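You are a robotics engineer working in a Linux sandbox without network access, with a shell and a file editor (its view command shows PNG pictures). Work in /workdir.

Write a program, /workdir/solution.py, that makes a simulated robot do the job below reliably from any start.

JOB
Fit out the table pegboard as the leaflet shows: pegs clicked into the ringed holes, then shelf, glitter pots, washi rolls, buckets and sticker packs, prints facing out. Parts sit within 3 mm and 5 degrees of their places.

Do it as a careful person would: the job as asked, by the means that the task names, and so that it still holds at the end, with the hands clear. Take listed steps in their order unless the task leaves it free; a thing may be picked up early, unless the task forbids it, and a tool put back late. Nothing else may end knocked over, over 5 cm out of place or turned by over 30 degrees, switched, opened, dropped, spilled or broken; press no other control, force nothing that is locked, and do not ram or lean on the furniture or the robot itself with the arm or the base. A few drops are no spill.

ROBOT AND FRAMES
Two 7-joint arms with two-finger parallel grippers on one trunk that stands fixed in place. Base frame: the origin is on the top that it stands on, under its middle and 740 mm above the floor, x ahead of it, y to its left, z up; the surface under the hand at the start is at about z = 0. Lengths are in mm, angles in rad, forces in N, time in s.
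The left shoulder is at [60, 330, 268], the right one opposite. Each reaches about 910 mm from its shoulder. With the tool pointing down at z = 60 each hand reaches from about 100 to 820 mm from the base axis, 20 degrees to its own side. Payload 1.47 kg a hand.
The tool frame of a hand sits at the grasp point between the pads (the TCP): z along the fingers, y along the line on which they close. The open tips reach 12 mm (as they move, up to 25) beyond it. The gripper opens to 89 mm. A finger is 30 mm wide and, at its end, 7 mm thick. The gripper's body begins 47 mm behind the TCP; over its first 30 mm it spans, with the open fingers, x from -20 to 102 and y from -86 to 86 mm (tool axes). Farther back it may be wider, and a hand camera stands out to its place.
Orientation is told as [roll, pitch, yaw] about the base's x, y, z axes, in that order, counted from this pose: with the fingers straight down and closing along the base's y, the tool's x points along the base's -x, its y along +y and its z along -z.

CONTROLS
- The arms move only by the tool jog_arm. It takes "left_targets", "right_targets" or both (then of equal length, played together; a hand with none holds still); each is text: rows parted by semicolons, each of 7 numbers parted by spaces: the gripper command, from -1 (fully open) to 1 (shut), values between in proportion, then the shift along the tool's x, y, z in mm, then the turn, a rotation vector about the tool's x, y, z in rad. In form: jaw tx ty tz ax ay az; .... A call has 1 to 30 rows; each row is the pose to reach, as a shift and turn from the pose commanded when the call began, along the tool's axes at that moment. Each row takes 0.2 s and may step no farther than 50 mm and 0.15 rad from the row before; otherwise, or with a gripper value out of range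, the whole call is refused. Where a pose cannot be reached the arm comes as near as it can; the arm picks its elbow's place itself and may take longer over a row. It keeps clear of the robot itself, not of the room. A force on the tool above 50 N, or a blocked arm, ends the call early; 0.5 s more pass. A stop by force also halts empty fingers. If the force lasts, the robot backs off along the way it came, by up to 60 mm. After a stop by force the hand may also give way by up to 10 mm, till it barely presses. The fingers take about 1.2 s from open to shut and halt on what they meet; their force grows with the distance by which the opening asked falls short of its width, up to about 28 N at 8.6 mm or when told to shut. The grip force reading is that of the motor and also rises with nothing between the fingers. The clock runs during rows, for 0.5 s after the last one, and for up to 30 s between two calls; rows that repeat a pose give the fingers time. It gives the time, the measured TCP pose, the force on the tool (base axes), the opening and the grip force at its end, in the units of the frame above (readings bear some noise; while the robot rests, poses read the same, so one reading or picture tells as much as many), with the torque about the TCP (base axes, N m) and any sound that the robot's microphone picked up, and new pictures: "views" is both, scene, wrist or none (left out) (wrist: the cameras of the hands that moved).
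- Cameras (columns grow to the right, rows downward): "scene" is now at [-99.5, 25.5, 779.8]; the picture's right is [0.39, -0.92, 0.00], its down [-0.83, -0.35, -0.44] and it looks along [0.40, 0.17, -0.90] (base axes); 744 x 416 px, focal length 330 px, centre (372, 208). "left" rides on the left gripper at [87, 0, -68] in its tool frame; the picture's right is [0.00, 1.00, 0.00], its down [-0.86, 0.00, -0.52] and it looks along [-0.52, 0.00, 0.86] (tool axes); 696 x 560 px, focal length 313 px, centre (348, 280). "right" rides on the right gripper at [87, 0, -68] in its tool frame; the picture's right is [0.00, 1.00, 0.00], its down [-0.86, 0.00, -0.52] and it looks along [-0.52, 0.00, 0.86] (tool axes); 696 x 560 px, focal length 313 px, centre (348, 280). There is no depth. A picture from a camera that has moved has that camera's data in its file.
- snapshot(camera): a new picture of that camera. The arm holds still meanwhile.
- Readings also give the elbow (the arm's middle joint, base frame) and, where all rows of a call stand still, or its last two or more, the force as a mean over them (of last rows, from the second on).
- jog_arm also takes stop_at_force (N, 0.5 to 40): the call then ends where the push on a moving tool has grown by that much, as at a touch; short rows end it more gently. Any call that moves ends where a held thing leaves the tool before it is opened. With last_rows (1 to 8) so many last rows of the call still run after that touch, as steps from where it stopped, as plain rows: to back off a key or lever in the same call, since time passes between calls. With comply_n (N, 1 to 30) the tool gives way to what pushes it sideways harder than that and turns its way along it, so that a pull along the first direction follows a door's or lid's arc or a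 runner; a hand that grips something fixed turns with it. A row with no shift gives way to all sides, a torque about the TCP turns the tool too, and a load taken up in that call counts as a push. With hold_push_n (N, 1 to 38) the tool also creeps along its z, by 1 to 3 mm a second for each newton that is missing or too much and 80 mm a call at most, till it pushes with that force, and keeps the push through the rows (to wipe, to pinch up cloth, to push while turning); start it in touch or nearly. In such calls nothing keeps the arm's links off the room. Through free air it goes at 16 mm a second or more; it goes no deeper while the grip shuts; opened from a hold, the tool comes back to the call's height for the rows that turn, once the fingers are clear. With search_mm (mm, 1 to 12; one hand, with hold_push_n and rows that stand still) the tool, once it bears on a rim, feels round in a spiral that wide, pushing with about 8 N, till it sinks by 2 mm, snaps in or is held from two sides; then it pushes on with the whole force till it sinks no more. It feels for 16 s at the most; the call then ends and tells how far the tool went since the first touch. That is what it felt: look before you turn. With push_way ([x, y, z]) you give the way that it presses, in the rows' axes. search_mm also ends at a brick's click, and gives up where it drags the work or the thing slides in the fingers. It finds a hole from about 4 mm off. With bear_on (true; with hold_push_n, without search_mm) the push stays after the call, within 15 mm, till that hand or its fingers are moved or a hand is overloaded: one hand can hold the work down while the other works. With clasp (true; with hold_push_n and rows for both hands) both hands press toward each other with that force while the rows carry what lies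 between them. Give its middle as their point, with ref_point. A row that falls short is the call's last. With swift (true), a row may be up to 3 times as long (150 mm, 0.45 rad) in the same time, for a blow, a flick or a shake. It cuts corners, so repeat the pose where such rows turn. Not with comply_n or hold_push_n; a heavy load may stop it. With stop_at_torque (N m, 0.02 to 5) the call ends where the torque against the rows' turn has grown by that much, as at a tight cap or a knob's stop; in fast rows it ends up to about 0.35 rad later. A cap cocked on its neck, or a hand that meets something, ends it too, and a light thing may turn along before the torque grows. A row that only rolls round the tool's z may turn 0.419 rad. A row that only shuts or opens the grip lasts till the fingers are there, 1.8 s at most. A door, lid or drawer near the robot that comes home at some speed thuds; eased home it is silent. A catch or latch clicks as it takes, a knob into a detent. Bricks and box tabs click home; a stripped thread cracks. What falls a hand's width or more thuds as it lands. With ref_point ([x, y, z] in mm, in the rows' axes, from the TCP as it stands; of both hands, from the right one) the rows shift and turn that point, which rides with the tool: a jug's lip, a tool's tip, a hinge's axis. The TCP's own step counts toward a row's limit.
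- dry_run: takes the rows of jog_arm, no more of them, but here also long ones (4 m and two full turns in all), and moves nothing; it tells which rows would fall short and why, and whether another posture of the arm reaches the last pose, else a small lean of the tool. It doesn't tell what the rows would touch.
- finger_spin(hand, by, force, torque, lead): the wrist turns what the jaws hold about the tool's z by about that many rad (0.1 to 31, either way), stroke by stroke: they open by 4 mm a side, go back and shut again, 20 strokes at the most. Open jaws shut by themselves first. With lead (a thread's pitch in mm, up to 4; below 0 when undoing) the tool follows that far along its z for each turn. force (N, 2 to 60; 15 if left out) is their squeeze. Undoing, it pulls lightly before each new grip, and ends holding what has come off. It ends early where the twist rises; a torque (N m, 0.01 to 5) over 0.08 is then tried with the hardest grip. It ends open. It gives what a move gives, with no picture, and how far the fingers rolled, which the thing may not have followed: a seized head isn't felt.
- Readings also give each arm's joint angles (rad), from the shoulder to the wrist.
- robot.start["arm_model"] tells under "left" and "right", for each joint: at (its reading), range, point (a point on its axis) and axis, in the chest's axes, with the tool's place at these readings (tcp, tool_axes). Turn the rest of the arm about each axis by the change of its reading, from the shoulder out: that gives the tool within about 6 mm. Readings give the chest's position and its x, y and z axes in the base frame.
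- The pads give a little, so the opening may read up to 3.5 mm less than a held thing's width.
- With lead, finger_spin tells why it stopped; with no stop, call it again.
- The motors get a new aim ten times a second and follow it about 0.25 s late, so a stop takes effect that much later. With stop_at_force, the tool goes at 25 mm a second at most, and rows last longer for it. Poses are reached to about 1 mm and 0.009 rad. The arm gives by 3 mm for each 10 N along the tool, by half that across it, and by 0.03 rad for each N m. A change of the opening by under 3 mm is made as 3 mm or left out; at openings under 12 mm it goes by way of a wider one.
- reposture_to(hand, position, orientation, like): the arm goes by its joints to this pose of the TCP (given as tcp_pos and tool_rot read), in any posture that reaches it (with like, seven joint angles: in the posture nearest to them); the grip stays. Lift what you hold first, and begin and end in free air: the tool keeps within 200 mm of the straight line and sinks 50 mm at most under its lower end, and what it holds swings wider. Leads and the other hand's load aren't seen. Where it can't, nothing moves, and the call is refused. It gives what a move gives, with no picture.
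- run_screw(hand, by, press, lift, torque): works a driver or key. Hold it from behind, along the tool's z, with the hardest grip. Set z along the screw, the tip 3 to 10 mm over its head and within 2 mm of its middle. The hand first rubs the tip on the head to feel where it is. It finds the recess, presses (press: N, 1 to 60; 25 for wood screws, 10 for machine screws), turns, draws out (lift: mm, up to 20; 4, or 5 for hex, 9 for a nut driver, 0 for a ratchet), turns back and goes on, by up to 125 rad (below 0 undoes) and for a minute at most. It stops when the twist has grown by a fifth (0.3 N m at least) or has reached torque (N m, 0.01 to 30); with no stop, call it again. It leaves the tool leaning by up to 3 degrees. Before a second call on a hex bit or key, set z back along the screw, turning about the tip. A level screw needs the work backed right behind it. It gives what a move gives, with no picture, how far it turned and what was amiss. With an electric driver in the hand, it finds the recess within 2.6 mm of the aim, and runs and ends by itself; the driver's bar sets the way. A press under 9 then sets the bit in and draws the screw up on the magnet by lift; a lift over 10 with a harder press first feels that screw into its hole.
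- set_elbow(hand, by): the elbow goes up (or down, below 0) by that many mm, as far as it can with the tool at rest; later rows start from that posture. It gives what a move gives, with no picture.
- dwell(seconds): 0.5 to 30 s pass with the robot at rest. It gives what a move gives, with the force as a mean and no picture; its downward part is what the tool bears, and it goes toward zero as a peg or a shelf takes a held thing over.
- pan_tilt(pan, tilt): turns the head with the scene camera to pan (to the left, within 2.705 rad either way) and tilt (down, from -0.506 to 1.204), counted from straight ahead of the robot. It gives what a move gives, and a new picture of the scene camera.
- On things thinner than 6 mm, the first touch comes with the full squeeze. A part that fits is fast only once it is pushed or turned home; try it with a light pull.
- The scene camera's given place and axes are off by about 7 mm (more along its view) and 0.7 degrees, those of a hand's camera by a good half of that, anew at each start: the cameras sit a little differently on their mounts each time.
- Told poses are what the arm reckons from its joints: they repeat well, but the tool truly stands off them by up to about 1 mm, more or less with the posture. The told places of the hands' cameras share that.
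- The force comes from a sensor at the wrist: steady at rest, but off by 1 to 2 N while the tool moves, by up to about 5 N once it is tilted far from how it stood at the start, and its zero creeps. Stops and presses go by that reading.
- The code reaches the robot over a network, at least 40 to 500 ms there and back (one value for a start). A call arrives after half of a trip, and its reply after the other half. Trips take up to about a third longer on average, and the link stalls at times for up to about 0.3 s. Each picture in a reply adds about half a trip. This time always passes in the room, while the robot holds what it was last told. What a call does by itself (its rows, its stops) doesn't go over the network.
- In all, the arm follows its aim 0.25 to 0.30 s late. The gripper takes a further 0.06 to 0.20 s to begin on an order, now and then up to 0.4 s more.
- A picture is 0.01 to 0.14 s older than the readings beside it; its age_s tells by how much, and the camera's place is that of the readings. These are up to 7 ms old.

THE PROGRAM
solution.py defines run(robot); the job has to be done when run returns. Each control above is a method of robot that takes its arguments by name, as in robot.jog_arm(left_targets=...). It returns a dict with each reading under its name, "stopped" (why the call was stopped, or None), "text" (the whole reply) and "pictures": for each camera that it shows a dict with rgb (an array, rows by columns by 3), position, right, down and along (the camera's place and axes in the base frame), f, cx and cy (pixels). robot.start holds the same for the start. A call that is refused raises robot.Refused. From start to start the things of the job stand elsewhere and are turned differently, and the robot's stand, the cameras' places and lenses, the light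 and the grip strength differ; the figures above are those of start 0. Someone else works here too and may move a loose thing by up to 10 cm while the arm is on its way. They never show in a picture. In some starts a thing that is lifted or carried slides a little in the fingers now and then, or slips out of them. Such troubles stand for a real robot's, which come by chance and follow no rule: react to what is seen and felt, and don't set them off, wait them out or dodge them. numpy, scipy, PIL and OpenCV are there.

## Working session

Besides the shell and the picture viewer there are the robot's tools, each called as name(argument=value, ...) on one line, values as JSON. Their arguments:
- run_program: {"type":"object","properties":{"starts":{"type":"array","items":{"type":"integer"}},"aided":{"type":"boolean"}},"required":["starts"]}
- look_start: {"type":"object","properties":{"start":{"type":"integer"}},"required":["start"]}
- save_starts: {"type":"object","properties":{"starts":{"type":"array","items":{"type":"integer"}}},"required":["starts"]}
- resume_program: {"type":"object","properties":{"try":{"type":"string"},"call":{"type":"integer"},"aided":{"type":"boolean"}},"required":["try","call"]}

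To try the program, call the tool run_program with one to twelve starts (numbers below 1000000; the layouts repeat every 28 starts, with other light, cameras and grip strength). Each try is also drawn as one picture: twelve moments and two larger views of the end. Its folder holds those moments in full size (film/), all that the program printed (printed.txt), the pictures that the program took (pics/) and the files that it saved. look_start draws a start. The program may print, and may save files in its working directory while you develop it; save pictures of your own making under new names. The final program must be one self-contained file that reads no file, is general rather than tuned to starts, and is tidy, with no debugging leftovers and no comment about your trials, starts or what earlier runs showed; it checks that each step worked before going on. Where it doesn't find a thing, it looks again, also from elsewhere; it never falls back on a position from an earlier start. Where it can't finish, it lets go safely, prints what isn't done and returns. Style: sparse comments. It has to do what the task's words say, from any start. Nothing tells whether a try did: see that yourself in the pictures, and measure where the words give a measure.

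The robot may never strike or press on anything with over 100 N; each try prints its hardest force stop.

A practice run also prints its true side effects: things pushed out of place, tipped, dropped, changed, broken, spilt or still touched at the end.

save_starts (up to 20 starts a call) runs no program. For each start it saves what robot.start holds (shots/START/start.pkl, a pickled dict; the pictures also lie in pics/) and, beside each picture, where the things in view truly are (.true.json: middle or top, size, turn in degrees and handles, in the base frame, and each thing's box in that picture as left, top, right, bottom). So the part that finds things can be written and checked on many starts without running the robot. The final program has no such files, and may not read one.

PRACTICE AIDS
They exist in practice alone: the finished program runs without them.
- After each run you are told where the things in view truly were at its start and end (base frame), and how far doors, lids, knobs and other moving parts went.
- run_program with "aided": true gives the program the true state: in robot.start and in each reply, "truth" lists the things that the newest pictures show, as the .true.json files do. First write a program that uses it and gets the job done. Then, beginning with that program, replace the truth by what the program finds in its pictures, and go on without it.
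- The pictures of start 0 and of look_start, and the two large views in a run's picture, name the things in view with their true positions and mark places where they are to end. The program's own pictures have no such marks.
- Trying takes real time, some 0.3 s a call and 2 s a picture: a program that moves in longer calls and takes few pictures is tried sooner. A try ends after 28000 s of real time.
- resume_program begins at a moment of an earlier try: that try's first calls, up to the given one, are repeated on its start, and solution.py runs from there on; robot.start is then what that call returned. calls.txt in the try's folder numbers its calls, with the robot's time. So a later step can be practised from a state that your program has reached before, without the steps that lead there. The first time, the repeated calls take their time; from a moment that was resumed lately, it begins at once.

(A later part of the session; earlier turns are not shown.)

```bash
cd /workdir && cat parts/40_shapes.py parts/45_kinds.py
```

```text
# ---------------------------------------------------------------- shapes

def ring_of(count):
    angles = (np.arange(count) + 0.5) * 2 * np.pi / count
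    return np.stack([np.cos(angles), np.sin(angles), 0 * angles], 1)


def columns(*parts):
    parts = [np.atleast_2d(np.array(p, float)) for p in parts]
    return np.hstack([np.broadcast_to(p, (max(map(len, parts)), p.shape[1])) for p in parts])


def rim(centre, radius, count, face=Z, wall=True):
    """Edge samples (point, tangent, the normals on either side) of a level circle."""
    out = ring_of(count)
    return columns(centre + radius * out, np.cross(Z, out), face, out if wall else face)


def edge(a, b, one, other, count):
    a, b = np.array(a, float), np.array(b, float)
    return columns(a + (b - a) * ((np.arange(count) + 0.5) / count)[:, None], unit(b - a), one, other)


def cuboid(size, centre=(0, 0, 0), spacing=8.0):
    half, axes, rows = np.array(size, float) / 2, np.eye(3), []
    for i, s, t in itertools.product(range(3), (1, -1), (1, -1)):
        one, other = s * axes[i - 1], t * axes[i - 2]
        middle = centre + (one + other) * half
        rows.append(edge(middle - axes[i] * half, middle + axes[i] * half, one, other, int(size[i] / spacing + 0.5)))
    return np.vstack(rows)


def tube(centre, heights, radii):
    """Flank samples (point on the axis, axis, radius, slope) of an upright cylinder or cone."""
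    heights, radii = np.array(heights, float), np.broadcast_to(radii, len(heights))
    slope = (radii[-1] - radii[0]) / (heights[-1] - heights[0])
    return columns(centre + heights[:, None] * Z, Z, radii[:, None], slope)


def wall(height, radius, count):
    return columns(height * Z + radius * ring_of(count), ring_of(count))


def moved(T, rows):
    rows = rows.reshape(len(rows), -1, 3) @ T[:3, :3].T
    rows[:, 0] += T[:3, 3]
    return rows.reshape(len(rows), -1)


class Shape:
    """How a kind of thing looks and how much room it takes, in its own frame."""

    def __init__(self, edges, patches, solids=(), tubes=(), rests=(), spacing=6.0, sure=0.5):
        self.edges = np.vstack(edges)
        self.rests, self.spacing, self.sure = rests, spacing, sure
        self.tubes = np.vstack([np.zeros((0, 8)), *tubes])
        self.patches = patches
        self.solids = list(solids)

    def outline(self, eyes):
        """Points and tangents of the outline as seen from each eye, and which of them face it."""
        eyes = eyes[:, None]
        point, tangent, one, other = np.split(self.edges, 4, 1)
        sight = unit(eyes - point)
        facing = [np.maximum((sight * one).sum(2), (sight * other).sum(2)) > 0.08]
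        points, tangents = [np.broadcast_to(point, sight.shape)], [np.broadcast_to(tangent, sight.shape)]
        centre, axis, radius, slope = np.split(self.tubes, [3, 6, 7], 1)
        along = ((eyes - centre) * axis).sum(2, keepdims=True)
        across = eyes - centre - along * axis
        cosine = (radius + slope * along) / (norm(across, axis=2, keepdims=True) + 1e-9)
        for s in (1, -1):
            out = cosine * unit(across) + s * np.sqrt(np.clip(1 - cosine ** 2, 0, 1)) * np.cross(axis, unit(across))
            points.append(centre + radius * out)
            tangents.append(axis + slope * out)
            facing.append(abs(cosine[..., 0]) < 0.8)
        return np.concatenate(points, 1), np.concatenate(tangents, 1), np.concatenate(facing, 1)

    def at(self, pose):
        return [(pose @ T, half, is_round) for T, half, is_round in self.solids]

    def balls(self):
        rows = []
        for T, half, is_round in self.solids:
            radius = np.clip(half.min(), 5, 15)
            inner = np.maximum(half - radius, 0)
            grid = np.array(list(itertools.product(*(np.linspace(-h, h, int(np.ceil(h / radius)) + 1) for h in inner))))
            if is_round:
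                grid[:, :2] *= np.minimum(1, inner[0] / (norm(grid[:, :2], axis=1, keepdims=True) + 1e-9))
            rows.append(columns(apply(T, grid), radius * 1.2))
        return np.vstack(rows)


# The board's frame sits on its face at the middle hole of the lowest row: x into it, y left, z up.
PITCH, LOWEST_ROW = 70.0, 100.0
RINGED = [(0, 0), (1, 0), (2, 0), (4, 1), (6, 1), (0, 2), (2, 2), (4, 3), (6, 3)]
OUT_OF_BOARD = frame((0, 0, 0), -X, Z)


def hole(column, row):
    return np.array([0.0, (3 - column) * PITCH, row * PITCH])


def board_shape():
    edges, patches = [], {"teal": [], "dark": [], "yellow": [], "white": []}
    for place in itertools.product(range(7), range(4)):
        T = shift(hole(*place)) @ OUT_OF_BOARD
        edges.append(moved(T, rim(0 * Z, 11.2 if place in RINGED else 6.15, 12, wall=False)))
        if place in RINGED:
            patches["teal"].append(moved(T, columns(8.7 * ring_of(4), Z)))
        else:
            patches["dark"].append(moved(T, columns(0 * Z, Z)))
        patches["yellow" if place[1] % 2 else "white"].append(moved(T, columns(26 * ring_of(4), Z)))
    solids = [box(shift((150, 0, 100.5)), (303, 526, 311))]
    for y in (251, -251):
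        solids += [box(shift((54, y, -78)), (112, 18, 46)), box(shift((3, y, -95)), (174, 35, 12))]
    return Shape(edges, {name: np.vstack(rows) for name, rows in patches.items()}, solids)


HOLES = np.array([hole(*place) for place in itertools.product(range(7), range(4))])
BOARD = board_shape()
BOARD_AFAR = Shape([BOARD.edges], {"dark": columns(HOLES, -X),
                                   "yellow": BOARD.patches["yellow"], "white": BOARD.patches["white"],
                                   **{f"{name} end {s}": columns([(0, s * y, z) for y in ys for z in (55, 85, 195, 225)], -X)
                                      for name, ys in (("yellow", (190, 230)), ("other", (256,))) for s in (1, -1)}})
OVER_TABLE = [(-400, -400, -100), (-60, 400, 130)]
BACK_WALL = box(shift((460, 0, 400)), (600, 4000, 2000))
LEAFLET = box(shift((-72, -525, -100)) @ turn(Y * 30 * DEG) @ shift((100, 0, 165)), (204, 470, 350))
CLOTHES = box(shift((-330, -900, -100)), (520, 860, 110))



Grasp = namedtuple("Grasp", "pose width gape cost")
MAKESHIFT = 5.0
DOWN = frame((0, 0, 0), -Z, X)
UPRIGHT, ON_SIDE, OVER = np.eye(4), turn(Y * np.pi / 2), turn(X * np.pi)


def spins(count):
    return np.array([turn(Z * 2 * np.pi * k / count) for k in range(count)])


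ROUND = np.vstack([spins(24), OVER @ spins(24)])


def grasps(points, tilts, bite, width, gape, cost=0.0, turns=(0, 180), axes=np.eye(4)):
    """The tool comes down the z of axes, tilted about the line on which it closes; its tips pass each point by bite."""
    return [Grasp(shift(p) @ axes @ turn(Z * a * DEG) @ turn(Y * t * DEG) @ DOWN @ shift((bite - fingertip(width)) * Z), width, gape, cost)
            for p, t, a in itertools.product(points, tilts, turns)]


def pinches(points, depths, width, gape, cost=0.0, turns=(0, 180), axes=np.eye(4), tilts=(0, 22, 42, 60)):
    """Makeshift grasps, tilted with the camera up: the lowest corners of the fingers pass each point by a depth, the greater the better."""
    return [Grasp(shift(p) @ axes @ turn(Z * a * DEG) @ shift(-depth * Z) @ turn(-Y * t * DEG) @ DOWN @ shift((15 * np.sign(t), 0, -fingertip(width))),
                  width, gape, MAKESHIFT + cost + abs(t) / 40 + norm(p) / 50 + 1.5 * n)
            for p, t, a, (n, depth) in itertools.product(points, tilts, turns, enumerate(depths))]


def tiptoe(T):
    """The pose, turned like T, that has the lowest edge of the shut fingers at the origin."""
    corners = apply(T, [(x, y, fingertip(0)) for x in (15, -15) for y in (7, -7)])
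    return shift(-corners[corners[:, 2] < corners[:, 2].min() + 0.5].mean(0)) @ T


def both(*values):
    return [s * v for v in values for s in ((1, -1) if v else (1,))]


def resting(height, pose=np.eye(4), yaws=1, period=360):
    return [turn(Z * k * period / yaws * DEG) @ shift(height * Z) @ pose for k in range(yaws)]


class Kind(Shape):
    """A shape that can be handled: its grasps, its like poses, the ways it can rest and its way onto the board."""

    def __init__(self, edges, patches, solids, tubes=(), rests=(), spacing=6.0, sure=0.6, stands=None, lean=np.eye(4), **handling):
        super().__init__(edges, patches, solids, tubes, rests, spacing, sure)
        self.stands, self.lean = stands or rests, lean
        self.load = self.balls()
        self.grasps, self.pinches, self.twins = handling["grasps"], handling["pinches"], handling["twins"]
        self.falls, self.entry, self.lift = handling["falls"], handling["entry"], handling["lift"]

    def squared(self, pose):
        """A round thing that lies is given the spin at which its grasps come straight down."""
        return frame(pose[:3, 3], pose[:3, 2], -Z) if self.twins is ROUND and abs(pose[2, 2]) < 0.8 else pose

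    def aligned(self, pose, to):
        """Of the poses in which the thing looks the same, the one that is turned least from to."""
        pose = max(pose @ self.twins, key=lambda T: np.trace(T[:3, :3].T @ to[:3, :3]))
        return frame(pose[:3, 3], pose[:3, 2], to[:3, 0]) if self.twins is ROUND else pose


def points_on(xs, ys, zs, normal):
    return columns(np.array(list(itertools.product(xs, ys, zs)), float), normal)


def rectangle(length, width, height, count):
    corners = [(a * length / 2, b * width / 2, height) for a, b in ((1, 1), (-1, 1), (-1, -1), (1, -1))]
    return np.vstack([edge(corners[i - 1], corners[i], Z, Z, count) for i in range(4)])


def handle(count):
    angles = np.linspace(0.1, np.pi - 0.1, count)
    centres = np.stack([27.5 * np.cos(angles), 0 * angles, 4.7 + 41 * np.sin(angles)], 1)
    return columns(centres, unit(np.stack([-27.5 * np.sin(angles), 0 * angles, 41 * np.cos(angles)], 1)), 1.1, 0)


def tray(edges, wood, insert):
    border = [(x, y) for x in both(1) for y in both(0, 0.4, 0.8)] + [(x, y) for y in both(1) for x in both(0, 0.4, 0.8)]
    inner, outer = (columns([(*np.where(np.abs(p) == 1, TRAY_INSIDE + d, TRAY_INSIDE) * p, z) for p in border], Z) for d, z in ((-9, 6), (14, 0)))
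    rims = [box(shift((x, 0, 6)), (5, 260, 13.5)) for x in both(137.5)] + [box(shift((0, y, 6)), (280, 5, 13.5)) for y in both(127.5)]
    return Shape([rectangle(*TRAY_INSIDE * 2, 12.5, 16), rectangle(279, 259, 12.5, 8), *edges], {"dim": inner, "light": outer, "wood": wood},
                 rims + [insert], rests=resting(0, yaws=48), spacing=16, sure=0.6)


TRAY_FLOOR, BLOCK_TOP, TRAY_INSIDE = 6.0, 24.0, np.array([135.5, 125.5])
BLOCK, RACK = shift((60, 45, 0)), shift((95, 0, TRAY_FLOOR)) @ turn(Z * np.pi / 2)
SOCKETS = [BLOCK @ shift((x, y, 48.5)) for x in (-45, 0, 45) for y in (-45, 0, 45)]
PEG_TRAY = tray([moved(BLOCK, rectangle(120, 120, BLOCK_TOP, 14))], moved(BLOCK, points_on(both(22, 55), both(22, 55), [BLOCK_TOP], Z)),
                box(BLOCK @ shift(15 * Z), (120, 120, 19)))
RACK_TRAY = tray([moved(RACK @ shift(y * Y), rectangle(200, 8.5, 16, 10)[np.r_[10:20, 30:40]]) for y in both(7.75)],
                 moved(RACK, points_on(np.linspace(-94, 94, 11), both(7.75), [16], Z)), box(RACK @ shift(8 * Z), (200, 25, 17)))

PEG = Kind(
    [rim(s * 42.3 * Z, 5.5, 14, s * Z) for s in (1, -1)],
    {"own": np.vstack([wall(h, 6, 6) for h in (-36, -18, 0, 18, 36)])},
    [drum(np.eye(4), 12, 85)], [tube(0 * Z, np.linspace(-38, 38, 12), 6)],
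    grasps=[g for tilts, cost in (([25], 0), ([12, 35], 0.3), ([-15, -25], 1.0)) for g in grasps([22.5 * Z], tilts, 17, 12, 28, cost, [0])]
    + grasps([12 * Z], [-66], -1.5, 12, 28, 3, [0]) + grasps([12 * Z], [-78], 1.5, 12, 28, 3, [0]),
    pinches=pinches([z * Z for z in both(0, 18, 35)], (4, 0.5), 12, 20, 0, [0], ON_SIDE)
    + pinches([0 * Z], (4,), 85, 89, 3, both(90), ON_SIDE, (0, 22, -22, 42)) + grasps([30 * Z], [0], 10, 12, 28, MAKESHIFT, [0]),
    twins=ROUND, rests=[], spacing=5, sure=0.63, falls=[ON_SIDE] * 9 + [UPRIGHT],
    stands=resting(6, ON_SIDE, 4, 180), entry=[(-52, 0, 0)], lift=95)
PRESSES = [g for tilt in (0, *both(12, 22)) for g in grasps([42.5 * Z], [tilt], 0, 0, 0, abs(tilt) / 15, [0])]

POT = Kind(
    [rim(s * 22 * Z, 15, 22, s * Z) for s in (1, -1)],
    {"own": np.vstack([columns(s * 22 * Z + 9 * ring_of(5), s * Z) for s in (1, -1)] + [wall(h, 15, 8) for h in (-11, 11)]),
     "other": np.vstack([columns(36 * ring_of(8), s * Z) for s in (1, -1)])},
    [drum(np.eye(4), 30, 44)], [tube(0 * Z, np.linspace(-18, 18, 7), 15)],
    grasps=grasps([9 * Z], both(35), 10, 30, 43, 0, [0]) + grasps([9 * Z], both(22, 50), 10, 30, 43, 0.3, [0])
    + grasps([8 * Z], both(62), 6, 30, 43, 2, [0]),
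    pinches=pinches([z * Z for z in both(0, 14)], (8, 1), 30, 40, 0, [0], ON_SIDE) + pinches([14 * Z], (6, 0), 30, 40, 0, [0], tilts=(0,))
    + pinches([y * Y for y in both(0, 12)], (6, -5), 44, 55, 0.5, [90], ON_SIDE, (0,)),
    twins=ROUND, rests=resting(22), stands=resting(22) + resting(15, ON_SIDE, 4, 180), falls=[ON_SIDE, ON_SIDE, UPRIGHT],
    entry=[(-25, 0, 40), (0, 0, 12)], lift=60)

ROLL = Kind(
    [rim(s * 7.5 * Z, r, n, s * Z, r > 20) for s in (1, -1) for r, n in ((22, 24), (16.8, 16), (14.5, 16))],
    {"own": np.vstack([columns(s * 7.5 * Z + 19.3 * ring_of(10), s * Z) for s in (1, -1)] + [wall(0, 22, 10)]),
     "core": np.vstack([columns(s * 7.5 * Z + 15.7 * ring_of(12), s * Z) for s in (1, -1)]),
     "other": np.vstack([columns(34 * ring_of(8), s * Z) for s in (1, -1)])},
    [drum(np.eye(4), 44, 15)], [tube(0 * Z, (-3, 3), 22)],
    grasps=[g for tilts, bite, cost in (([0], 4.5, 0), (both(12), 3, 0.1), (both(24), 0.5, 0.8), ([-55], 8, 3))
            for g in grasps([0 * Z], tilts, bite, 44, 56, cost, [0])] + grasps([7 * X, -7 * X], [0], 4.5, 44, 56, 0.8, [0]),
    pinches=pinches([0 * Z], (5, -2), 44, 53, 0, [0]) + pinches([0 * Z], (7,), 44, 54, 0, [0], ON_SIDE, both(0, 22, 42))
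    + pinches([0 * Z], (-6,), 15, 27, 0.5, [90], ON_SIDE, (0,)),
    twins=ROUND, rests=resting(7.5), spacing=3.5, falls=[ON_SIDE, UPRIGHT],
    entry=[(-54, 0, 8.5), (0, 0, 6)], lift=55)

BUCKET = Kind(
    [rim(10 * Z, 25.9, 28, wall=False), rim(-48 * Z, 21.4, 16, -Z)],
    {"own": np.vstack([wall(h, r, 10) for h, r in ((-34, 22.5), (-21, 23.5), (5, 25.5))] + [columns(10 * Z + 25.4 * ring_of(10), Z)]),
     "dark": columns(10 * Z + 18 * ring_of(8), Z)},
    [drum(shift(-19 * Z), 51, 58), box(shift(29 * Z), (59, 5, 38))], [tube(0 * Z, np.linspace(-42, 2, 8), np.linspace(21.9, 25.3, 8)), handle(19)],
    grasps=[g for a in (0, *both(15, 30, 45, 67), 90) for t in both(*((45, 56, 68) if abs(a) < 50 else (68,)))
            for g in grasps([-(6 + 15 / np.sin(abs(t) * DEG)) * Z], [t], 11, 49.5, 70, abs(a) / 40 + abs(abs(t) - 56) / 40, [90 + a])],
    pinches=[g for a in range(0, 180, 20) for z, width in ((-8, 50), (-30, 46.5))
             for g in pinches([z * Z], (10,), width, 64, 0, (0, 180), turn(Z * a * DEG) @ ON_SIDE, (0, 25, 45))]
    + pinches([0 * Z], (8,), 51, 64, tilts=(0, 22)),
    twins=spins(2), rests=resting(48), spacing=4, sure=0.55,
    stands=resting(48, yaws=6, period=180) + [T for a in (90, 40, 140) for T in resting(23.7, turn(Y * 86 * DEG) @ turn(Z * a * DEG), 6)],
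    falls=[turn(Y * a * DEG) @ turn(Z * b * DEG) for a in (0, 45, 85, 85) for b in range(0, 180, 30)],
    entry=[(-50, 0, 14), (0, 0, 12)], lift=60)
HANDLE = Shape([np.zeros((0, 12))], {}, tubes=[handle(41)])

PACK = Kind(
    [cuboid((62, 4, 95), spacing=6)] + [moved(shift((0, s * 2, 33)) @ turn(-X * s * np.pi / 2), rim(0 * Z, 8.5, 12, wall=False)) for s in (1, -1)],
    {"own": np.vstack([points_on(both(16, 27), [2 * s], (42, 34, 26), s * Y) for s in (1, -1)]
                      + [points_on(both(28.5), [2 * s], (10, -10), s * Y) for s in (1, -1)]),
     "vivid": points_on((0, *both(18.6)), [-2], (2.6, -16), -Y), "own back": points_on((0, *both(18.6)), [2], (2.6, -16, -34.6), Y)},
    [box(np.eye(4), (62, 4, 95))],
    grasps=[g for tilts, bite, cost in (([0], 7, 0), (both(12), 5, 0.3), (both(22), 3, 0.8))
            for g in grasps([(x, 0, 39.5) for x in both(27)], tilts, bite, 4, 16, cost)],
    pinches=[g for s in (1, -1) for g in pinches([z * Z for z in both(0, 20, 38)], (7, 1.3), 62, 72, 0, both(90), turn(X * s * np.pi / 2))]
    + [g for p, axes in (((20, 0, 0), ON_SIDE), ((-20, 0, 0), inv(ON_SIDE)), ((0, 0, -36), OVER))
       for g in grasps([p], both(0, 25), 6, 4, 16, MAKESHIFT, axes=axes)],
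    twins=spins(1), rests=[], sure=0.55, stands=[T for s in (1, -1) for T in resting(2, turn(X * s * np.pi / 2), 4)],
    falls=[turn(X * a * DEG) for a in both(90, 90, 90, 40)],
    lean=shift(41.5 * Z) @ turn(X * 12.5 * DEG) @ shift(-41.5 * Z), entry=[(-58, 0, 2.5), (0, 0, 2.5)], lift=45)

SHELF = Kind(
    [cuboid((190, 54, 15), (0, 0, 4))] + [rim((x, 0, 11.5), 16, 20, wall=False) for x in (-60, 0, 60)]
    + [edge((x, -27, -11.5), (x, 27, -11.5), -Z, -Z, 6) for x in both(81, 88)],
    {"own": np.vstack([points_on(both(30, 86), (-19, 0, 19), [11.5], Z), points_on((-60, 0, 60), both(22), [11.5], Z),
                       points_on(both(0, 30, 60), (-19, 0, 19), [-3.5], -Z)] + [points_on(both(20, 55, 85), [27 * s], [4], s * Y) for s in (1, -1)]),
     "other": np.vstack([points_on(xs, ys, [4], s * Z) for xs, ys in ((both(0, 70), both(44)), (both(112), both(12))) for s in (1, -1)])},
    [box(shift(4 * Z), (190, 54, 15))] + [box(shift((x, 0, -7.5)), (10, 54, 8)) for x in both(83)],
    grasps=grasps([(x, 0, 4) for x in both(42)], [0, *both(18, 34)], 4.5, 54, 70)
    + grasps([(x, 0, 4) for x in both(42)], [0, *both(12)], 3, 54, 70, 2, axes=OVER)
    + [g._replace(cost=abs(t) / 50 + abs(x) / 60) for x in (0, *both(30)) for t in (0, *both(18, 36, 52))
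       for g in grasps([(x, 16, 4)], [t], 11, 15, 34, axes=turn(-X * np.pi / 2))],
    pinches=[g for axes in (UPRIGHT, OVER) for g in pinches([(x, 0, 4) for x in both(0, 30, 60, 85)], (5, -2), 54, 65, 0, [0], axes, (0, 22, 42))],
    twins=spins(2), rests=resting(11.5, yaws=18, period=180), spacing=10, sure=0.67,
    stands=resting(11.5, yaws=6, period=180) + resting(11.5, OVER, 4, 180) + resting(27, turn(X * np.pi / 2), 4, 180),
    falls=[UPRIGHT, UPRIGHT, OVER, turn(X * np.pi / 2)],
    entry=[(-60, 0, 18), (0, 0, 12)], lift=60)
```

```bash
cd /workdir && cat parts/50_sight.py
```

```text
# ---------------------------------------------------------------- seeing

# hue and its tolerance in degrees, saturation range, brightness range (white is 1)
COLOURS = {
    "white": (0, 360, 0.0, 0.25, 0.5, 9), "dark": (0, 360, 0.0, 1.1, 0.0, 0.5), "yellow": (48, 14, 0.5, 1.1, 0.4, 9),
    "teal": (165, 30, 0.3, 1.1, 0.07, 9), "wood": (32, 8, 0.28, 0.82, 0.16, 9), "core": (0, 360, 0.0, 0.38, 0.4, 9),
    "gold": (37, 11, 0.76, 1.1, 0.14, 9), "pink": (340, 16, 0.3, 1.1, 0.14, 9), "blue": (220, 18, 0.5, 1.1, 0.1, 9),
    "black": (0, 360, 0.0, 1.1, 0.0, 0.22), "red": (3, 13, 0.5, 1.1, 0.09, 9), "vivid": (0, 360, 0.5, 1.1, 0.2, 9),
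}
CELL = 4


def within(value, low, high, soft):
    return np.clip(np.minimum(value - low, high - value) / soft + 1, 0, 1)


def sample(image, uv):
    flat = (uv.reshape(-1, 2) - 0.5).astype(np.float32)
    flat = np.vstack([flat, np.zeros((-len(flat) % 1024 + 1024, 2), np.float32)]).reshape(-1, 1024, 2)
    values = cv2.remap(image, flat, None, cv2.INTER_LINEAR, borderMode=cv2.BORDER_REPLICATE)
    return values.reshape((-1,) + image.shape[2:])[:uv.size // 2].reshape(uv.shape[:-1] + image.shape[2:])


class View:
    """One picture with the pose of its camera, and what of it the robot hides."""

    def __init__(self, picture, camera, mount, white, body):
        self.camera, self.trust = camera, 0.33
        self.told = frame(picture["position"], picture["along"], np.array(picture["right"], float))
        self.pose = self.told @ mount
        self.f, self.centre = picture["f"], np.array([picture["cx"], picture["cy"]], float)
        self.rgb = np.asarray(picture["rgb"])[..., :3]
        self.size = np.array(self.rgb.shape[1::-1])
        smooth = cv2.GaussianBlur(self.rgb.astype(np.float32), (0, 0), 0.7)
        self.slopes = [cv2.Sobel(smooth, cv2.CV_32F, i, 1 - i, ksize=3, scale=0.125) for i in (1, 0)]
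        self.level = cv2.GaussianBlur(smooth.max(2), (0, 0), 2.0) + 30
        self.grain = self.grain_of(0.8, 0.03)
        self.balance(white)
        self.body_depth = self.depth_of(placed(inv(self.pose), body))
        if camera in HANDS:
            self.body_depth[int(0.89 * len(self.body_depth)):] = 0

    def grain_of(self, blur, faint):
        """The direction of the edges, as a doubled angle, times how clear they are."""
        gx, gy = (g / self.level[..., None] for g in self.slopes)
        xx, xy, yy = (cv2.GaussianBlur((a * b).sum(2), (0, 0), blur) for a, b in ((gx, gx), (gx, gy), (gy, gy)))
        return np.dstack([xx - yy, 2 * xy]) / (xx + yy + faint ** 2)[..., None]

    def softened(self):
        view = copy.copy(self)
        view.grain = self.grain_of(2.6, 0.025)
        return view

    def sketch(self):
        """A light copy that serves to match outlines only."""
        view = copy.copy(self)
        del view.rgb, view.slopes, view.level, view.hsv, view.tints
        return view

    def wary(self, colour, solids=()):
        """A copy in which a colour counts for less where the solids show, and for next to nothing where it is out of sight."""
        view, depth = copy.copy(self), cast(self.pose[:3, 3], self.rays(2) @ self.pose[:3, :3].T, solids, 0.5)
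        view.tints = {**self.tints, colour: self.tint(colour) * (1 - 0.5 * cv2.resize(np.float32(depth < 1e3), tuple(self.size)))}
        view.trust = 0.03
        return view

    def rays(self, cell):
        u, v = np.meshgrid(*(np.arange(0, n, cell) + cell / 2 for n in self.size))
        return unit(np.dstack([(u - self.centre[0]) / self.f, (v - self.centre[1]) / self.f, np.ones_like(u)]))

    def balance(self, white=None):
        smooth = cv2.GaussianBlur(self.rgb.astype(np.float32), (0, 0), 0.8)
        if white is None:
            least = smooth.min(2)
            white = np.median(smooth[(least > np.percentile(least, 75)) & (least <= np.percentile(least, 92))], 0)
        self.hsv = cv2.cvtColor(smooth / np.float32(white), cv2.COLOR_RGB2HSV)
        contrast = self.level / cv2.blur(self.level, (41, 41))
        self.tints = {"dim": within(contrast, 0, 0.9, 0.12), "light": within(contrast, 1.05, 9, 0.12)}

    def depth_of(self, balls):
        rays = self.rays(CELL).astype(np.float32)
        balls = balls[(balls[:, 2] > -balls[:, 3] / 2) & (norm(balls[:, :3], axis=1) > balls[:, 3] + 22)].astype(np.float32)
        along = rays @ balls[:, :3].T
        hit = ((balls[:, :3] ** 2).sum(1) - along ** 2 < (balls[:, 3] + 1.5) ** 2) & (along > 0)
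        return np.where(hit, along - 25, 1e4).min(2, initial=1e4)

    def tint(self, name):
        if name not in self.tints:
            hue, spread, pale, deep, dim, bright = COLOURS[name]
            h, s, v = np.moveaxis(self.hsv, 2, 0)
            self.tints[name] = (within(wrap(h - hue, 360), -spread, spread, 8) * within(s, pale, deep, 0.1)
                                * within(np.sqrt(v), np.sqrt(dim), np.sqrt(bright), 0.1)).astype(np.float32)
        return self.tints[name]

    def pixels(self, points):
        return self.centre + self.f * points[..., :2] / np.maximum(points[..., 2:], 1)

    def shows(self, points, uv):
        """Whether points (camera frame) are in the picture and not behind the robot."""
        cell = (np.clip(uv, 0, self.size - 1) / CELL).astype(int)
        inside = (uv > 4).all(-1) & (uv < self.size - 4).all(-1) & (points[..., 2] > 20)
        return inside & (norm(points, axis=-1) < self.body_depth[cell[..., 1], cell[..., 0]])

    def sees(self, points):
        points = apply(inv(self.pose), points)
        return self.shows(points, self.pixels(points))

    def covered(self, points, solids):
        """Whether solids lie between points (base frame) and the camera."""
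        to_eye = self.pose[:3, 3] - points
        return cast(points + 6 * unit(to_eye), unit(to_eye), solids) < norm(to_eye, axis=-1) - 31

    def trace(self, shape, T):
        """The outline of a shape at poses T (camera frame): its points, pixels, normals and what is in sight."""
        local, tangents, facing = shape.outline(-np.einsum("nji,nj->ni", T[:, :3, :3], T[:, :3, 3]))
        points = apply(T, local)
        uv = self.pixels(points)
        way = unit(self.pixels(points + tangents @ np.swapaxes(T[:, :3, :3], 1, 2)) - uv)
        return local, points, uv, way[..., ::-1] * (1, -1), facing & self.shows(points, uv)

    def outline_match(self, shape, poses, solids=()):
        _, points, uv, normal, seen = self.trace(shape, inv(self.pose) @ poses)
        if solids:
            seen &= ~self.covered(apply(self.pose, points), solids)
        grain = sample(self.grain, uv)
        match = grain[..., 0] * (normal[..., 0] ** 2 - normal[..., 1] ** 2) + 2 * grain[..., 1] * normal.prod(-1)
        return np.array([(np.maximum(match, 0) ** 2 * seen).mean(1), seen.mean(1)])

    def colour_match(self, shape, colour, poses, solids=()):
        """For each of the shape's colours, how much of it is right and how much is in sight."""
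        T, sums = inv(self.pose) @ poses, []
        for label, rows in shape.patches.items():
            name, points = label.split()[0], apply(T, rows[:, :3])
            uv = self.pixels(points)
            seen = self.shows(points, uv) & (np.einsum("nij,pj,npi->np", T[:, :3, :3], rows[:, 3:], unit(points), optimize=True) < -0.25)
            if solids:
                seen &= ~self.covered(apply(self.pose, points), solids)
            match = sample(self.tint(colour if name in ("own", "other") else name), uv)
            sums.append([((1 - match if name == "other" else match) * seen).mean(1), seen.mean(1)])
        return np.array(sums)

    def edge_offsets(self, uv, normal, reach):
        """How far along each normal the likeliest edge lies (pixels), and how clear it is."""
        steps = np.linspace(-1, 1, 21)
        way = normal[..., ::-1] * (1, -1)
        at = uv[:, None, None] + (normal * reach[:, None])[:, None, None] * steps[:, None, None] + way[:, None, None] * [[-1.3], [0], [1.3]]
        slope = sum(sample(g, at).mean(2) * normal[:, i, None, None] for i, g in enumerate(self.slopes))
        slope = norm(slope, axis=2)
        strength = slope / sample(self.level, uv)[:, None]
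        strength = strength / (strength + 0.03)
        peaks = (slope[:, 1:-1] >= slope[:, :-2]) & (slope[:, 1:-1] > slope[:, 2:])
        merit = peaks * strength[:, 1:-1] ** 2 * np.exp(-steps[1:-1] ** 2)
        n, k = np.arange(len(uv)), merit.argmax(1) + 1
        before, top, after = slope[n, k - 1], slope[n, k], slope[n, k + 1]
        fraction = np.clip(0.5 * (before - after) / (before - 2 * top + after - 1e-9), -0.5, 0.5)
        return (steps[k] + fraction * 0.1) * reach, strength[n, k] ** 2 * peaks.any(1)


def nudge(x):
    return shift(x[:3]) @ turn(x[3:])


def adjust(sights, sigma, reaches, solids=(), start=0.0):
    """Values x, spread by sigma about zero, that lay outlines on edges. A sight is (view, shape, x -> pose in the camera)."""
    sigma = np.array(sigma, float)
    x, hidden = start / sigma, {}
    for reach in reaches:
        rows = []
        for n, (view, shape, place) in enumerate(sights):
            T = place(x * sigma)
            local, points, uv, normal, seen = (v[0] for v in view.trace(shape, T[None]))
            if n not in hidden:
                hidden[n] = view.covered(apply(view.pose, points), solids)
            local, points, uv, normal = (v[seen & ~hidden[n]] for v in (local, points, uv, normal))
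            if len(uv) < 4:
                continue
            span = np.maximum(reach * view.f / points[:, 2], 2.0)
            offset, clear = view.edge_offsets(uv, normal, span)
            slopes = [((view.pixels(apply(place((x + d) * sigma), local)) - uv) * normal).sum(1) * 100 for d in np.eye(len(x)) / 100]
            rows.append(np.column_stack([offset, clear * min(1, 120 / len(uv)), span, *slopes]))
        if not rows:
            break
        rows = np.vstack(rows)
        offset, clear, span, J = *rows[:, :3].T, rows[:, 3:]
        step = 0 * x
        for scale in (0.6, 0.4, 0.3, 0.25):
            weight = clear / (1 + ((offset - J @ step) / (scale * span)) ** 2) ** 2
            step = np.linalg.solve(J.T * weight @ J + np.eye(len(x)), J.T * weight @ offset - x)
        x = x + step
    return x * sigma


def fit(shape, pose, views, sigma, axes=np.eye(4), reaches=(5, 3, 1.5, 0.8, 0.8), solids=(), start=None):
    """The pose near the given one that suits the views best; sigma is its spread along and about the given axes."""
    pivot = shift(pose[:3, 3] - axes[:3, 3]) @ axes

    def changed(x):
        return pivot @ nudge(x) @ inv(pivot) @ pose

    sights = [(view, shape, lambda x, view=view: inv(view.pose) @ changed(x)) for view in views]
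    first = np.eye(4) if start is None else inv(pivot) @ start @ inv(pose) @ pivot
    return changed(adjust(sights, sigma, reaches, solids, np.r_[first[:3, 3], rotvec_of(first)]))


def colour_scores(shape, colour, poses, views, solids=()):
    right, seen = np.swapaxes(sum(view.colour_match(shape, colour, poses, solids) for view in views), 0, 1)
    unseen = np.array([[0.7 if isinstance(shape, Kind) and label != "own" else views[0].trust] for label in shape.patches])
    return (right + 0.03 * unseen) / (seen + 0.03)


def outline_score(shape, poses, views, solids=()):
    right, seen = sum(view.outline_match(shape, poses, solids) for view in views)
    return right / (seen + 0.04)


def likeness(shape, colour, poses, views, outline=True, solids=()):
    """How well a thing at each pose explains the views, by its colours and its outline: 0 to 1."""
    scores = []
    for some in np.array_split(poses, len(poses) // 4000 + 1):
        score = colour_scores(shape, colour, some, views, solids).prod(0) ** (1 / len(shape.patches))
        scores.append(np.sqrt(score * outline_score(shape, some, views, solids)) if outline else score)
    return np.concatenate(scores)


def swivelled(shape, pose, views, solids, span=30):
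    """The pose, for a bucket with its turn read from the handle."""
    if shape is not BUCKET:
        return pose
    poses = pose @ np.array([turn(Z * a * DEG) for a in range(-span, span + 1)])
    pose = poses[outline_score(HANDLE, poses, views, solids).argmax()]
    return fit(BUCKET, pose, views, (1, 1, 1, 0.01, 0.01, 0.04), pose, (1.2, 0.8, 0.8), solids)


def jitter(poses, sigma, copies, random, axes=np.eye(4)):
    poses = np.repeat(poses, copies, 0)
    noise = random.normal(0, 1, (len(poses), 6)) * sigma
    noise[::copies] = 0
    poses[:, :3, 3] += noise[:, :3] @ axes[:3, :3].T
    poses[:, :3, :3] = Rotation.from_rotvec(noise[:, 3:] @ axes[:3, :3].T).as_matrix() @ poses[:, :3, :3]
    return poses


def locate(shape, colour, seeds, views, sigma, solids=(), count=1):
    """The likeliest poses near any of the seeds, as (likeness, pose), best first."""
    random, sigma = np.random.default_rng(0), np.array(sigma, float)
    poses = seeds[np.argsort(-likeness(shape, colour, seeds, views, False))[:900]]
    for keep, scale in ((150, 0.6), (60, 0.3), (200, 0)):
        poses = poses[np.argsort(-likeness(shape, colour, poses, views))[:keep]]
        if scale:
            poses = jitter(poses, sigma * scale, 6, random)
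    found = []
    while len(poses) and len(found) < count:
        pose = fit(shape, poses[0], views, sigma, reaches=(3, 2, 1.2, 0.8, 0.8), solids=solids)
        found.append((likeness(shape, colour, pose[None], views, True, solids)[0], pose))
        apart = norm(apply(poses, shape.edges[::7, :3]).mean(1) - apply(poses[0], shape.edges[::7, :3]).mean(0), axis=1)
        poses = poses[apart > 8]
    return sorted(found, key=lambda f: -f[0])


def relocate(shape, colour, pose, views, sigma, axes=np.eye(4), solids=(), count=900):
    """(likeness, pose) of a thing that is thought to be at pose, give or take sigma."""
    seeds = jitter(pose[None], np.array(sigma), count, np.random.default_rng(0), axes)
    starts = seeds[np.argsort(-likeness(shape, colour, seeds, views))[:4]]
    poses = np.array([fit(shape, pose, views, sigma, axes, reaches, solids, start)
                      for start, reaches in [(pose, (4, 2.5, 1.5, 0.8, 0.8))] + [(T, (2, 1.2, 0.8, 0.8)) for T in starts]])
    scores = [likeness(shape, colour, T[None], views, True, solids)[0] for T in poses]
    return max(scores), swivelled(shape, poses[np.argmax(scores)], views, solids)


def retrace(kind, colour, pose, views, spreads, axes, solids):
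    """The pose of a thing that may have moved by any of the spreads; the farther, the better the views must bear it out."""
    random, poses = np.random.default_rng(0), []
    for sigma in spreads:
        seeds = jitter(pose[None], sigma, 1200, random, axes)
        for start in (pose, *seeds[np.argsort(-likeness(kind, colour, seeds, views))[:3]]):
            poses.append(kind.aligned(fit(kind, pose, views, sigma, axes, (2, 1.2, 0.8, 0.8), solids, start), pose))

    def merit(T):
        colours = 0.3 + 0.7 * colour_scores(kind, colour, T[None], views, solids).mean()
        distance, angle = gap(T, pose)
        return np.sqrt(colours * outline_score(kind, T[None], views, solids)[0]) - (0.015 if len(views) > 1 else 0.045) * np.log1p((distance ** 2 + (angle / DEG) ** 2) / 2.25)

    best = max(poses, key=merit)
    return swivelled(kind, best, views, solids, 12) if merit(best) > 0.38 else pose


def spread_over(xs, ys, zs, yaws, rest=np.eye(4)):
    grid = np.array(list(itertools.product(xs, ys, zs)), float).reshape(-1, 3)
    poses = np.tile(np.array([turn(Z * yaw) @ rest for yaw in yaws]), (len(grid), 1, 1))
    poses[:, :3, 3] += np.repeat(grid, len(yaws), 0)
    return poses
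```

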